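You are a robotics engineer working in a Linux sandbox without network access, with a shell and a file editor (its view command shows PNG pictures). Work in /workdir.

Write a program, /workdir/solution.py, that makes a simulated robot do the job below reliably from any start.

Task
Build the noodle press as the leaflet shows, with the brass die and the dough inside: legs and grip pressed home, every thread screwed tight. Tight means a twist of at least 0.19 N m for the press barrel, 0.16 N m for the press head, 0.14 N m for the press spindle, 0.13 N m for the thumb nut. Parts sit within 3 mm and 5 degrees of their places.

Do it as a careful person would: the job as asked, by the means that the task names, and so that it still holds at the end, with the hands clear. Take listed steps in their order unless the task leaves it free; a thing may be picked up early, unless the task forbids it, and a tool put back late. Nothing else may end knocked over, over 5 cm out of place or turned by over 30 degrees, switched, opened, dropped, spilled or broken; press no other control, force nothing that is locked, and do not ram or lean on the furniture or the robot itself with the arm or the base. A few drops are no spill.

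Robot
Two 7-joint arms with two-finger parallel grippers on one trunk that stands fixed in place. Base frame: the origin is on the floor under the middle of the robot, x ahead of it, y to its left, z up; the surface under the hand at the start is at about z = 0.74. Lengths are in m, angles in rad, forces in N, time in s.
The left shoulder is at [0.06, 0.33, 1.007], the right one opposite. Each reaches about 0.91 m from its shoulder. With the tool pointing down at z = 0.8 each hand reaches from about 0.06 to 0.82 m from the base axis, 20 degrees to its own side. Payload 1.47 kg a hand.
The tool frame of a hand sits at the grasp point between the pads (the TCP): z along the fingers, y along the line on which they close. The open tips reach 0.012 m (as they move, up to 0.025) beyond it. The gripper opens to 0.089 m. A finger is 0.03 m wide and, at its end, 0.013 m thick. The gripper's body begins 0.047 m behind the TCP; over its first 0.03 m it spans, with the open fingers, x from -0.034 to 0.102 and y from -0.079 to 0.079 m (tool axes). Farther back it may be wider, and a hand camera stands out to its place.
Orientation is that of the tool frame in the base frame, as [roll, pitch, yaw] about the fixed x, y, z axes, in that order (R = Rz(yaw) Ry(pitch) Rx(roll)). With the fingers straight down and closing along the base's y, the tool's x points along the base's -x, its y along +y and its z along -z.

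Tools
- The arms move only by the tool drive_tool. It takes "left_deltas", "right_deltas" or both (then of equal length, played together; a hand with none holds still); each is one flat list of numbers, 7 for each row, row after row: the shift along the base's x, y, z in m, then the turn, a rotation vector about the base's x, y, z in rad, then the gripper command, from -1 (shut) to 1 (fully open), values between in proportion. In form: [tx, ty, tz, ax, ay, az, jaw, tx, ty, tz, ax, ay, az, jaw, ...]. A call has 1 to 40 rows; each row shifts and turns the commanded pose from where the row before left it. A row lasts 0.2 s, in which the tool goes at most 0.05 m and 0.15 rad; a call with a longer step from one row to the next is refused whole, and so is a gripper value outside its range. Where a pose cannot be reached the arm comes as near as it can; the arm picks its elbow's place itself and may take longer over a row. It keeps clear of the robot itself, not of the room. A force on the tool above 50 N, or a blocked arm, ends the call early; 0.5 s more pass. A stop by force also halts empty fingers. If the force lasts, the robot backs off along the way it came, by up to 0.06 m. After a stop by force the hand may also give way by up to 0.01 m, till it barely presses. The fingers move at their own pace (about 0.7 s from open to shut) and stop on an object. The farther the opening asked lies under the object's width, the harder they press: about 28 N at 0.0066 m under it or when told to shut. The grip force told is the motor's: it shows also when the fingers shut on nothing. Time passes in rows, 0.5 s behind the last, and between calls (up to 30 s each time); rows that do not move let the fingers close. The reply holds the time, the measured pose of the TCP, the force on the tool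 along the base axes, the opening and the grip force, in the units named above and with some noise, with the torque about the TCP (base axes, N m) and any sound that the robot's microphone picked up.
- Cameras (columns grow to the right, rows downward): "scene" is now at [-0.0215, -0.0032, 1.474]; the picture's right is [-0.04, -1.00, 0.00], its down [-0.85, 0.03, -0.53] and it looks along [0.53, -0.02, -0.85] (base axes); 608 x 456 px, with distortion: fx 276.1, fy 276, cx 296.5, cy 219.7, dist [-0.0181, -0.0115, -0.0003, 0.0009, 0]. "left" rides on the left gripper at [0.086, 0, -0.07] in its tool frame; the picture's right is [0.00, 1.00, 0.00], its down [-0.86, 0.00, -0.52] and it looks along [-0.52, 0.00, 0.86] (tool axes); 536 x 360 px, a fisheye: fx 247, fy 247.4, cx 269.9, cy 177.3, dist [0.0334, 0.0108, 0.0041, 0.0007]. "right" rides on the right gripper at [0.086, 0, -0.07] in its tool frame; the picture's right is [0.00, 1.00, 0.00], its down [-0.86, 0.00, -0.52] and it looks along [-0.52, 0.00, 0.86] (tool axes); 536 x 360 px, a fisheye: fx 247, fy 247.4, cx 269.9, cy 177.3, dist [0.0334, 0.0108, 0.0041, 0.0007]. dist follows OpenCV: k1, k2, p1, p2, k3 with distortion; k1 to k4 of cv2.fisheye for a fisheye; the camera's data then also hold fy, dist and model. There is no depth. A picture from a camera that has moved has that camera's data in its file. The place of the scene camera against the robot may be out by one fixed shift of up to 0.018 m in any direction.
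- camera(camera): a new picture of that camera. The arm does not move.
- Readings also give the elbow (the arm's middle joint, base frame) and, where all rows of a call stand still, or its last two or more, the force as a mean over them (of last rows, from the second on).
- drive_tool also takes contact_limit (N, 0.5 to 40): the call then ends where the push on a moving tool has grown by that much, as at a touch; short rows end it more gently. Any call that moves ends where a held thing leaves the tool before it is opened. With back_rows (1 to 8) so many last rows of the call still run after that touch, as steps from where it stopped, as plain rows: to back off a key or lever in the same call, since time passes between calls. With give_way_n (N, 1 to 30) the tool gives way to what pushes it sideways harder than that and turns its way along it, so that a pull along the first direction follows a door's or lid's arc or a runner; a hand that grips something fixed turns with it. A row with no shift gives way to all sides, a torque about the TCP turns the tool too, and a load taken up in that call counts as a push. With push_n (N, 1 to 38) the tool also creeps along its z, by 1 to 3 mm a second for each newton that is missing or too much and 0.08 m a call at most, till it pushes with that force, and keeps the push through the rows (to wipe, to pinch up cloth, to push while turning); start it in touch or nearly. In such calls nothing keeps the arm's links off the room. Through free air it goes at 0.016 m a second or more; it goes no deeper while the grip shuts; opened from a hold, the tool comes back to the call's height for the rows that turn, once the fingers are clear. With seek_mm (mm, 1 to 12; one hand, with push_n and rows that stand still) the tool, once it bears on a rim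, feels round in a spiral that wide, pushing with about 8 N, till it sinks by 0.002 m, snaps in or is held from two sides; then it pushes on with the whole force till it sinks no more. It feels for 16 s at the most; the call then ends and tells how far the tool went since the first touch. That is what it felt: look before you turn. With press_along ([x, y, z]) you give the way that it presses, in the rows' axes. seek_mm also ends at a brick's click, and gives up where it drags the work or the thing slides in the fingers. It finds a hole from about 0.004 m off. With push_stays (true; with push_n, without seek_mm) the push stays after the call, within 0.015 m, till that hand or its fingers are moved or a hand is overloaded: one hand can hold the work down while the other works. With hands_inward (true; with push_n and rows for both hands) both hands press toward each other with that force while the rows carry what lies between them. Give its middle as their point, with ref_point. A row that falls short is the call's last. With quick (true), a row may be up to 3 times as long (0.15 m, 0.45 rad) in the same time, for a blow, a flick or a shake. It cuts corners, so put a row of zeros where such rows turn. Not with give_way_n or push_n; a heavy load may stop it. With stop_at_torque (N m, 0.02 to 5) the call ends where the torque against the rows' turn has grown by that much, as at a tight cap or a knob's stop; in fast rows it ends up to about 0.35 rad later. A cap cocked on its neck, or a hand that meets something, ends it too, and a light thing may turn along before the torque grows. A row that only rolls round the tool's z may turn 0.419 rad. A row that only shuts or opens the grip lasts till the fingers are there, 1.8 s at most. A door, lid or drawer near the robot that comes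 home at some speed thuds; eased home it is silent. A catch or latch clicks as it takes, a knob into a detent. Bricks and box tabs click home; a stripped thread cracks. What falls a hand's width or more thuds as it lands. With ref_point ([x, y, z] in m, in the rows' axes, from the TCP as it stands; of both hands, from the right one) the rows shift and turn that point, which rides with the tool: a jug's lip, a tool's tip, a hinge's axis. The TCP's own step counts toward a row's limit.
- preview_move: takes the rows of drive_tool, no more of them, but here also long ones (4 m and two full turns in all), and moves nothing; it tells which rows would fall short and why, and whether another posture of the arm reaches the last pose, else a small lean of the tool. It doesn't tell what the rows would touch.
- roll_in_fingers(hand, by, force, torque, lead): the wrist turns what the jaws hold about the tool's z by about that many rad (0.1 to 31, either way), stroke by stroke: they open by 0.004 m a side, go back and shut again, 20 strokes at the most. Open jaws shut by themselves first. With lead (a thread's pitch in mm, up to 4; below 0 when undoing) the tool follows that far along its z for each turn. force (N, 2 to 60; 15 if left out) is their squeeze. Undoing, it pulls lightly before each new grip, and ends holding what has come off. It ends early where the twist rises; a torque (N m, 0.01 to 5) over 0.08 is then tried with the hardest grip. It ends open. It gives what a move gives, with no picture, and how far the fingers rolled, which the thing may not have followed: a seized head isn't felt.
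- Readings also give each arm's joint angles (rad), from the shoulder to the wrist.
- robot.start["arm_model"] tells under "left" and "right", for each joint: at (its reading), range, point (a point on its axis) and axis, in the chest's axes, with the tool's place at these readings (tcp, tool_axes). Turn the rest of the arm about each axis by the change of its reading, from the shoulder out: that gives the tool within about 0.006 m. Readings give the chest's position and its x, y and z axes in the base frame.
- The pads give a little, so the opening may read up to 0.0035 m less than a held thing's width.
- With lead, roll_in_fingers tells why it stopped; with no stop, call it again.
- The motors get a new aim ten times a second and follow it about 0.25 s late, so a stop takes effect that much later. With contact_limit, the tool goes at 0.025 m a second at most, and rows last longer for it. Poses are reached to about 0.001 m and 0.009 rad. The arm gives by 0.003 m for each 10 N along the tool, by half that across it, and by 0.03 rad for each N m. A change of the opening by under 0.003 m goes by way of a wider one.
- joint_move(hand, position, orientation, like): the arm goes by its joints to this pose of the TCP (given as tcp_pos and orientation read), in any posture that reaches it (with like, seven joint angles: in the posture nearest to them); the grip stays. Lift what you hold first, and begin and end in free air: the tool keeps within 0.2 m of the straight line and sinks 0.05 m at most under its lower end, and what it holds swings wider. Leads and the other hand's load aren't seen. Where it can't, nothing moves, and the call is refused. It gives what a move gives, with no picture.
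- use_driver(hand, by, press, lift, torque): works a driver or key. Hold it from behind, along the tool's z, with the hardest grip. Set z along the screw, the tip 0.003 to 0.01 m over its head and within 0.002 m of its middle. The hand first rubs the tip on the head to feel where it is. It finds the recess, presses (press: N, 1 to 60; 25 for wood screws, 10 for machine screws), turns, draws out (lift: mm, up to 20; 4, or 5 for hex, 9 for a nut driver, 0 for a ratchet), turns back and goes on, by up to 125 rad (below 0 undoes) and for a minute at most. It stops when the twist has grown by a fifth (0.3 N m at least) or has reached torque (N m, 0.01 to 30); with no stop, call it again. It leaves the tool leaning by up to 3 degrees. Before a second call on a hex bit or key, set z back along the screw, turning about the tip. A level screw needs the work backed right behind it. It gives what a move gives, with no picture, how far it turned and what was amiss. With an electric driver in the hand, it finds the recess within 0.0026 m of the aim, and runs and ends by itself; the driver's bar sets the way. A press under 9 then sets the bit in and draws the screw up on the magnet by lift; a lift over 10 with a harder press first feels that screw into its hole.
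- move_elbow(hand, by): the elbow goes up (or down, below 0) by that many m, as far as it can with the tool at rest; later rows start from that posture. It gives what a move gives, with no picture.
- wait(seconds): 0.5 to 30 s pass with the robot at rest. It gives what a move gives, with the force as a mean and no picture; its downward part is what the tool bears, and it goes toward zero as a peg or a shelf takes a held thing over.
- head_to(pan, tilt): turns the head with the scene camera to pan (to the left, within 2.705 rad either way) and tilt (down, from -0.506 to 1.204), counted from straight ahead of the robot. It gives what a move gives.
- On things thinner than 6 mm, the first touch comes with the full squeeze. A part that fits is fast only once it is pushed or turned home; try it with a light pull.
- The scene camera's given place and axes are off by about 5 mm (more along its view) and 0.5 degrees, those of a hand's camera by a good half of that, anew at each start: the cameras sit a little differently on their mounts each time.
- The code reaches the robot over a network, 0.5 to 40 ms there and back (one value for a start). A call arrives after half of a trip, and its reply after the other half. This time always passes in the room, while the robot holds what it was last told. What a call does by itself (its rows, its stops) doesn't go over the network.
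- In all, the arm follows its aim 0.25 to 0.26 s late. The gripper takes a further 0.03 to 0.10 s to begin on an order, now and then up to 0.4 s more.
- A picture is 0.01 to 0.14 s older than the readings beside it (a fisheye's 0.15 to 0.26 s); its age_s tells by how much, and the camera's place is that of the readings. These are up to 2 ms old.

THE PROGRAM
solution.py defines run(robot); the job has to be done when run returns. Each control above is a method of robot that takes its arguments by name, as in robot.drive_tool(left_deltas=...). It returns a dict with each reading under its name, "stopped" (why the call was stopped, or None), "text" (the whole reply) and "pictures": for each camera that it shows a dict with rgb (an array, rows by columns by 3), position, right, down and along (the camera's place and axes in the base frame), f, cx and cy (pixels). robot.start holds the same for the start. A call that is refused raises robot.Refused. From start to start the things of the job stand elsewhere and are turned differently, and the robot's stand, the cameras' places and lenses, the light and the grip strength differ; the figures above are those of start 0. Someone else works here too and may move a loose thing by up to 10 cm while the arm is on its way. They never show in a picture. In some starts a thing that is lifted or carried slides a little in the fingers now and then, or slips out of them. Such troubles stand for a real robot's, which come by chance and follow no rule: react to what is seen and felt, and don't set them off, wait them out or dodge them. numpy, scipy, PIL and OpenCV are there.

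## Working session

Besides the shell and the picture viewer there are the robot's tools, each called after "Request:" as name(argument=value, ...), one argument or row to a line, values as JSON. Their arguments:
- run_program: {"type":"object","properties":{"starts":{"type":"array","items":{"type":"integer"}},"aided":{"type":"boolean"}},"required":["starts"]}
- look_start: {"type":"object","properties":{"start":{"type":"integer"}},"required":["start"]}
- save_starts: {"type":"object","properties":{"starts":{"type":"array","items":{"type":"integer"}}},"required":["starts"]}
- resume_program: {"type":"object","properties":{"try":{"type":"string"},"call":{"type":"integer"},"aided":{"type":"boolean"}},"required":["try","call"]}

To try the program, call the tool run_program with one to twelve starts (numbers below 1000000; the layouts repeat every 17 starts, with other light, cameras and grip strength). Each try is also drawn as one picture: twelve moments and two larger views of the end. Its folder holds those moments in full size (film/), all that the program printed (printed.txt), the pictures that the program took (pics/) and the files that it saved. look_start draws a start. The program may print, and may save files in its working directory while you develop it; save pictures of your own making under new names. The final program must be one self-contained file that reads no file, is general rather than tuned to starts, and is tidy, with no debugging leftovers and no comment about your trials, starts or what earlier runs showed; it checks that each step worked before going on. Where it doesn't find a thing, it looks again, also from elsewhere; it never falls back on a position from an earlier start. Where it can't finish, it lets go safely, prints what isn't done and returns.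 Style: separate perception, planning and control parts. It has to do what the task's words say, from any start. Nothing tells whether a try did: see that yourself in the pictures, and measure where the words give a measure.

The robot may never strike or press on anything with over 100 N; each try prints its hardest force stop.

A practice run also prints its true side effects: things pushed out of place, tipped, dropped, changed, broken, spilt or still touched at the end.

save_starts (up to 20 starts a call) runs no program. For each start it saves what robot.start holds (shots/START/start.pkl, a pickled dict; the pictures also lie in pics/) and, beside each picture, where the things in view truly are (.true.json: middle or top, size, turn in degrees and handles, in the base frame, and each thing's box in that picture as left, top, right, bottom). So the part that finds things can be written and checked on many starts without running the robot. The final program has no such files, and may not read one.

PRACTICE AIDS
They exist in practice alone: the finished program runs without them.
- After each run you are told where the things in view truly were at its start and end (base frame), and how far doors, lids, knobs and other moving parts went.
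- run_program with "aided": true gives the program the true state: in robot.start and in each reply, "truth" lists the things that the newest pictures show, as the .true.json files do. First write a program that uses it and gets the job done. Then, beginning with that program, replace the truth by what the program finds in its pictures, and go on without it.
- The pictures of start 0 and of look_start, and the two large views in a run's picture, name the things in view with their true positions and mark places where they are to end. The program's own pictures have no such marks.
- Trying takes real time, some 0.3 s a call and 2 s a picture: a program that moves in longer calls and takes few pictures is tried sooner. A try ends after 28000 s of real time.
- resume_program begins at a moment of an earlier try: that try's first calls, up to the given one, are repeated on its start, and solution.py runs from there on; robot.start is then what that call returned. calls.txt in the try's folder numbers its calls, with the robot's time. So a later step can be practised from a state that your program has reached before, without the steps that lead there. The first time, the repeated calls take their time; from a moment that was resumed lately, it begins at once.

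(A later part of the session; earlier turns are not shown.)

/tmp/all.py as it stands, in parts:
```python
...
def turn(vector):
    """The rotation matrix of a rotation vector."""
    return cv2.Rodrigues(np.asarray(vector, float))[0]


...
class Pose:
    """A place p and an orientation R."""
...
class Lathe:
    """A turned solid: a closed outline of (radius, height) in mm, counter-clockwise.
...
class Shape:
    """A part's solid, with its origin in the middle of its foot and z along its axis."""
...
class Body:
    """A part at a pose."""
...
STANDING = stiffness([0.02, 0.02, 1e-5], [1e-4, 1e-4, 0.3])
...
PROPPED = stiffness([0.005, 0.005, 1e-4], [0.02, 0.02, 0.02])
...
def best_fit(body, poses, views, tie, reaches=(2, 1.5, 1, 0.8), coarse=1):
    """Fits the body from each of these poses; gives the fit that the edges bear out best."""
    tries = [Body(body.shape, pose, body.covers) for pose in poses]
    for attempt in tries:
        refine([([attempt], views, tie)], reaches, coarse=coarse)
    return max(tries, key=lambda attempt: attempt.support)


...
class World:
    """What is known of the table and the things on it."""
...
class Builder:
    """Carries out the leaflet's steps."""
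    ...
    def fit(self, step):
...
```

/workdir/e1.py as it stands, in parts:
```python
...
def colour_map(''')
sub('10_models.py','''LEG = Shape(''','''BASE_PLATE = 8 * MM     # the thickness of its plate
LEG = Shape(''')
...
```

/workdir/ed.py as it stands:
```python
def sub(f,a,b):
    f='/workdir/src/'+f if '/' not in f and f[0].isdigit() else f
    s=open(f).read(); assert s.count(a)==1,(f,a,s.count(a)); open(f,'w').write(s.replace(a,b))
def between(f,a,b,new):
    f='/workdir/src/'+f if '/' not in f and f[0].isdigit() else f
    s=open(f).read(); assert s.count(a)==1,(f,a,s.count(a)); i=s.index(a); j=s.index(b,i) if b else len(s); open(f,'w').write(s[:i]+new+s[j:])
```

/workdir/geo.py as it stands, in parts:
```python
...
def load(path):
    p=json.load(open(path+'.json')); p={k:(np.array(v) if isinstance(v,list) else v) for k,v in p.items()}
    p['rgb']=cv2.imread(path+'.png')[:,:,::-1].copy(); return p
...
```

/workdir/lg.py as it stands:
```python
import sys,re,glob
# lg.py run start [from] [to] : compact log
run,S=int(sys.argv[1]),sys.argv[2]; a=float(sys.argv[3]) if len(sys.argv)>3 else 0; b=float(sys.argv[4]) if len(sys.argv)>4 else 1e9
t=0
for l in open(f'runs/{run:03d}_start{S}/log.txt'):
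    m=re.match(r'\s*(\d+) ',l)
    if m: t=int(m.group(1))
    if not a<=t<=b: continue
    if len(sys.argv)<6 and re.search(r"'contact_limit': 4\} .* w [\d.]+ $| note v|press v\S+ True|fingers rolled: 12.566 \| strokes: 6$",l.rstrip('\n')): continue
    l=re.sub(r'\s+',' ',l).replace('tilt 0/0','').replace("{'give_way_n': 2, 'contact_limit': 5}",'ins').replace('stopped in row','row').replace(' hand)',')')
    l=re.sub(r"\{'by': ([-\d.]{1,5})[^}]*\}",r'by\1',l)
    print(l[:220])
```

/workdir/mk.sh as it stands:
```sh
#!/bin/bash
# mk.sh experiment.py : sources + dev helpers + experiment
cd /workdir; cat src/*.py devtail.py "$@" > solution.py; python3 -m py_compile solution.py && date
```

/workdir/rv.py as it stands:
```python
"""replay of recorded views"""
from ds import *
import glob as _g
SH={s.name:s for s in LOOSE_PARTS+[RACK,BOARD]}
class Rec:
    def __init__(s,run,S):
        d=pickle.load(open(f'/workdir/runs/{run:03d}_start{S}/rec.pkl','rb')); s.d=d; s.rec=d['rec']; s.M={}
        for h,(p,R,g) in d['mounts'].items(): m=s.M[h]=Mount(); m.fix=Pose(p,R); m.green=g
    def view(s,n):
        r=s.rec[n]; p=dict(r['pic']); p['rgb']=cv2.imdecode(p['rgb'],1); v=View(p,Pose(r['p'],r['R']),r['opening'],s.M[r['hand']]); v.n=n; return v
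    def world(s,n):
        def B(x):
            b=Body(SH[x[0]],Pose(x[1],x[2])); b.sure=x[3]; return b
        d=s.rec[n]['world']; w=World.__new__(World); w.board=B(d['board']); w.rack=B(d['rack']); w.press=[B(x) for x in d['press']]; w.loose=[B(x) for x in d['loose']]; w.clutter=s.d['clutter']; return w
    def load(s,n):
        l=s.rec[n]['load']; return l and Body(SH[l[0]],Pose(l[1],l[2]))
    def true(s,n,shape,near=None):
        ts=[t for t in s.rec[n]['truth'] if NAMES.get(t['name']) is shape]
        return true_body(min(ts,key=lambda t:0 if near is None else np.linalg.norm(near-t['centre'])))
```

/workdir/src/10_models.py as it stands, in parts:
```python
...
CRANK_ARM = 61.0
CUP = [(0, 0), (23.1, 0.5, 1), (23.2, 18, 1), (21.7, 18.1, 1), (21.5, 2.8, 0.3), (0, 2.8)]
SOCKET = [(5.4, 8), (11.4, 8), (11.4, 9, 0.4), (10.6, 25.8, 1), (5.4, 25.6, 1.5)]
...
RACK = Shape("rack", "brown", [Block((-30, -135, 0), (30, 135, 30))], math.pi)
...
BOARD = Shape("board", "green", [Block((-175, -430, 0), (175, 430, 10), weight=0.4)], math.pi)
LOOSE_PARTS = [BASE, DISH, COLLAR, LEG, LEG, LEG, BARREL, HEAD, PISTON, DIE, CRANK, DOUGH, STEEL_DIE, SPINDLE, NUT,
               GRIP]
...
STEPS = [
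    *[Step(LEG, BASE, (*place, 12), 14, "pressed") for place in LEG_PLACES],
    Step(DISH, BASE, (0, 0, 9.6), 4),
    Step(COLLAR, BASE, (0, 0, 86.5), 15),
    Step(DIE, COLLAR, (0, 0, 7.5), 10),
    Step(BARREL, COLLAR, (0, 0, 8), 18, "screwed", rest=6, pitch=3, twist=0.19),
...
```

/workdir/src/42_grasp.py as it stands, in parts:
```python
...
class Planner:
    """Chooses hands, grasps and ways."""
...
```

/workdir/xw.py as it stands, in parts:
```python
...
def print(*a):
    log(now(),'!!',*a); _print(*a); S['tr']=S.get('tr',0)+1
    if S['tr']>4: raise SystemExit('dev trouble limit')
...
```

```bash
cd /workdir && export OMP_NUM_THREADS=1 OPENBLAS_NUM_THREADS=1 && cat > g32.py <<'E'
from rv import *
R=Rec(31,81); inv=[R.view(n) for n in (47,48,49,50,51,52,53)]
P=Pose([0.4,-0.2131,0.768],turn([math.pi,0,0]))
ups=[]
for run,S in ((31,67),(31,73),(31,76),(31,82),(31,83),(30,66),(25,23),(28,65)):
    Q=Rec(run,S)
    for n,r in enumerate(Q.rec):
        ds=[x for x in (r['world'] or {'loose':[]})['loose'] if x[0]=='brass die']
        if ds and np.linalg.norm(ds[0][1]-r['p'])<0.1 and 'approach' in r['where'][-2:]: ups.append((Q.view(n),Pose(ds[0][1],ds[0][2])))
rest=[(23.2, 18, 1), (21.7, 18.1, 1), (21.5, 2.8, 0.3), (0, 2.8)]
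for bottom in ([(23.1,0.5,1)],[(22.6,0,1),(23.2,1)],[(22.2,0,1),(23.2,1)],[(22.2,0,0.6),(23.2,1,0.6)],[(22.6,0.2,1),(23.2,1)],[(21.8,0,0.6),(23.2,1.2,0.6)],[(22.8,0.3,1),(23.2,1)]):
    for top in (rest,[(23.2,18,1),(21.7,18.1,1),(21.5,2.8,1),(0,2.8)]):
        sh=Shape('d','brass',[Lathe([(0,0)]+bottom+top)])
        a=[best_fit(Body(sh,P),[P],[v],STANDING).support for v in inv]
        b=[best_fit(Body(sh,p),[p],[v],STANDING if p.tilt<0.02 else PROPPED).support for v,p in ups]
        print(bottom,top[2][2],np.round(a,2),np.round(b,2),'%.3f'%np.mean(b))
E
python3 g32.py
```

```text
[(23.1, 0.5, 1)] 0.3 [0.44 0.69 0.76 0.76 0.6  0.77 0.42] [0.68 0.1  0.82 0.8  0.79 0.72 0.65 0.8  0.53] 0.654
[(23.1, 0.5, 1)] 1 [0.44 0.69 0.76 0.76 0.6  0.77 0.42] [0.67 0.1  0.81 0.8  0.78 0.7  0.62 0.75 0.53] 0.640
[(22.6, 0, 1), (23.2, 1)] 0.3 [0.71 0.8  0.7  0.74 0.79 0.72 0.66] [0.68 0.1  0.82 0.8  0.81 0.73 0.63 0.81 0.51] 0.654
[(22.6, 0, 1), (23.2, 1)] 1 [0.71 0.8  0.7  0.74 0.79 0.72 0.66] [0.68 0.1  0.82 0.8  0.79 0.71 0.61 0.75 0.52] 0.642
[(22.2, 0, 1), (23.2, 1)] 0.3 [0.8  0.79 0.63 0.66 0.82 0.65 0.8 ] [0.65 0.09 0.83 0.81 0.8  0.74 0.62 0.81 0.49] 0.650
[(22.2, 0, 1), (23.2, 1)] 1 [0.8  0.79 0.63 0.66 0.82 0.65 0.8 ] [0.66 0.09 0.83 0.81 0.79 0.71 0.6  0.75 0.51] 0.638
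[(22.2, 0, 0.6), (23.2, 1, 0.6)] 0.3 [0.62 0.71 0.7  0.72 0.67 0.72 0.67] [0.68 0.09 0.83 0.8  0.81 0.73 0.64 0.8  0.52] 0.655
[(22.2, 0, 0.6), (23.2, 1, 0.6)] 1 [0.62 0.71 0.7  0.72 0.67 0.72 0.67] [0.67 0.09 0.82 0.8  0.79 0.7  0.62 0.75 0.52] 0.642
[(22.6, 0.2, 1), (23.2, 1)] 0.3 [0.73 0.81 0.69 0.75 0.8  0.72 0.67] [0.68 0.1  0.82 0.8  0.81 0.73 0.63 0.8  0.51] 0.655
[(22.6, 0.2, 1), (23.2, 1)] 1 [0.73 0.81 0.69 0.75 0.8  0.72 0.67] [0.68 0.1  0.82 0.81 0.79 0.71 0.61 0.75 0.52] 0.644
[(21.8, 0, 0.6), (23.2, 1.2, 0.6)] 0.3 [0.55 0.66 0.68 0.69 0.61 0.69 0.62] [0.68 0.1  0.82 0.81 0.81 0.73 0.64 0.8  0.52] 0.657
[(21.8, 0, 0.6), (23.2, 1.2, 0.6)] 1 [0.55 0.66 0.68 0.69 0.61 0.69 0.62] [0.68 0.1  0.83 0.8  0.79 0.7  0.62 0.75 0.53] 0.643
[(22.8, 0.3, 1), (23.2, 1)] 0.3 [0.62 0.77 0.73 0.77 0.73 0.74 0.55] [0.69 0.1  0.82 0.8  0.81 0.73 0.64 0.8  0.52] 0.656
[(22.8, 0.3, 1), (23.2, 1)] 1 [0.62 0.77 0.73 0.77 0.73 0.74 0.55] [0.68 0.1  0.82 0.8  0.79 0.71 0.62 0.76 0.53] 0.645
```

```bash
cd /workdir && python3 - <<'E'
from ed import *
sub('10_models.py','''CUP = [(0, 0), (23.1, 0.5, 1), (23.2, 18, 1),''','''CUP = [(0, 0), (22.5, 0.1, 1), (23.2, 1), (23.2, 18, 1),''')
E
cat > xr.py <<'E'
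# ---- resume from a recorded world (development only)
S['limit']=4000; S['tr']=-8
CFG=json.load(open('/workdir/resume.json'))
class Proxy:
    def __init__(s,r,start): s.r=r; s.start=start
    def __getattr__(s,k): return getattr(s.r,k)
_run=run
def run(robot):
    n=CFG['start']; d=pickle.load(open(f"/workdir/runs/{CFG['run']:03d}_start{n}/rec.pkl",'rb'))
    SH={s.name:s for s in LOOSE_PARTS+[RACK,BOARD]}
    def B(x):
        b=Body(SH[x[0]],Pose(x[1],x[2])); b.sure=x[3]; return b
    def known(b):
        s=d['rec'][CFG['view']]['world']; w=b.world=World.__new__(World)
        w.board=B(s['board']); w.rack=B(s['rack']); w.press=[B(x) for x in s['press']]; w.loose=[B(x) for x in s['loose']]; w.clutter=d['clutter']
        for a in b.arms: p,R,g=d['mounts'][a.hand]; a.mount.fix=Pose(p,R); a.mount.green=g
        b.planner=Planner(w,b.arms)
    Builder.get_to_know_table=known
    k=len(d['rec'][CFG['view']]['world']['press'])-1; todo=STEPS[k:k+CFG.get('count',20)]
    co=Builder.carry_out; fit=Builder.fit
    def carry(b,step):
        if step in todo: co(b,step)
    def fit1(b,step):
        if 'seen' in CFG: b.last_seen=np.array(CFG.pop('seen'))
        fit(b,step)
    Builder.carry_out=carry; Builder.fit=fit1
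    if CFG.get('count'): Builder.mind_dish=lambda b:None
    _run(Proxy(robot,{**pickle.load(open(f'/workdir/shots/{n%17}/start.pkl','rb')),**robot.start}))
E
echo '{"start":81,"run":31,"view":47,"seen":[0.45,-0.15,0.77],"count":4}' > resume.json; ./mk.sh xw.py xr.py; sed -n 193,199p runs/031_start81/calls.txt; ls shots
```

```text
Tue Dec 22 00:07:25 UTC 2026
193 415.9 s drive_tool
194 417.0 s drive_tool
195 420.1 s drive_tool
196 421.4 s drive_tool
197 425.4 s joint_move
198 426.9 s drive_tool
199 426.9 s camera
0
1
10
11
12
13
14
15
16
2
3
4
5
6
7
8
9
```

Request:
resume_program(
  try="031_start81",
  call=196,
  aided=true,
)

```text
start 81: the program ran to its end; ended at 765 s after 147 calls; force stops 0; side effects: none; picture: runs/032_start81/film.png
truly, at the start (base frame, m): press base middle [0.48, -0.03, 0.763], turned -90.0 degrees; noodle dish middle [0.498, 0.336, 0.763], turned 178.0 degrees; three-armed collar middle [0.41, 0.178, 0.758], turned 28.0 degrees; brass die middle [0.41, -0.264, 0.759], turned 92.0 degrees; rice dough middle [0.648, -0.288, 0.77], turned 165.0 degrees; piston middle [0.657, -0.444, 0.764], turned 37.0 degrees; crank middle [0.646, -0.187, 0.764], turned 110.0 degrees; press leg middle [0.63, 0.35, 0.81], turned -90.0 degrees; press leg middle [0.63, 0.28, 0.81], turned -90.0 degrees; press leg middle [0.63, 0.21, 0.81], turned -90.0 degrees; press barrel middle [0.519, -0.481, 0.784], turned -111.0 degrees; press head middle [0.556, -0.202, 0.767], turned -94.0 degrees; press spindle middle [0.699, 0.259, 0.786], turned 176.0 degrees; thumb nut middle [0.467, -0.355, 0.758], turned -169.0 degrees; wooden grip middle [0.319, -0.251, 0.751], turned -92.0 degrees; orange t-shirt middle [0.438, 0.562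, 0.778]
truly, at the end (base frame, m): press base middle [0.48, -0.03, 0.763], turned -90.0 degrees; noodle dish middle [0.48, -0.031, 0.773], turned 88.0 degrees; three-armed collar middle [0.472, -0.013, 0.836], turned 26.0 degrees; brass die middle [0.476, -0.033, 0.842], turned -119.0 degrees; rice dough middle [0.648, -0.288, 0.77], turned 165.0 degrees; piston middle [0.657, -0.444, 0.764], turned 37.0 degrees; crank middle [0.646, -0.187, 0.764], turned 110.0 degrees; press leg middle [0.444, 0.033, 0.807], turned -135.0 degrees; press leg middle [0.552, -0.03, 0.807], turned -75.0 degrees; press leg middle [0.651, 0.127, 0.789], turned 160.0 degrees; press barrel middle [0.519, -0.481, 0.784], turned -111.0 degrees; press head middle [0.556, -0.202, 0.767], turned -94.0 degrees; press spindle middle [0.699, 0.259, 0.786], turned 176.0 degrees; thumb nut middle [0.467, -0.355, 0.758], turned -169.0 degrees; wooden grip middle [0.319, -0.251, 0.751], turned -93.0 degrees; orange t-shirt middle [0.438, 0.562, 0.778]
Fitting the brass die: it is not to be seen in its place.
Stopped: the brass die is not to be seen. Not in place: brass die, barrel, dough, piston, head, spindle, crank, thumb nut, grip.
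```

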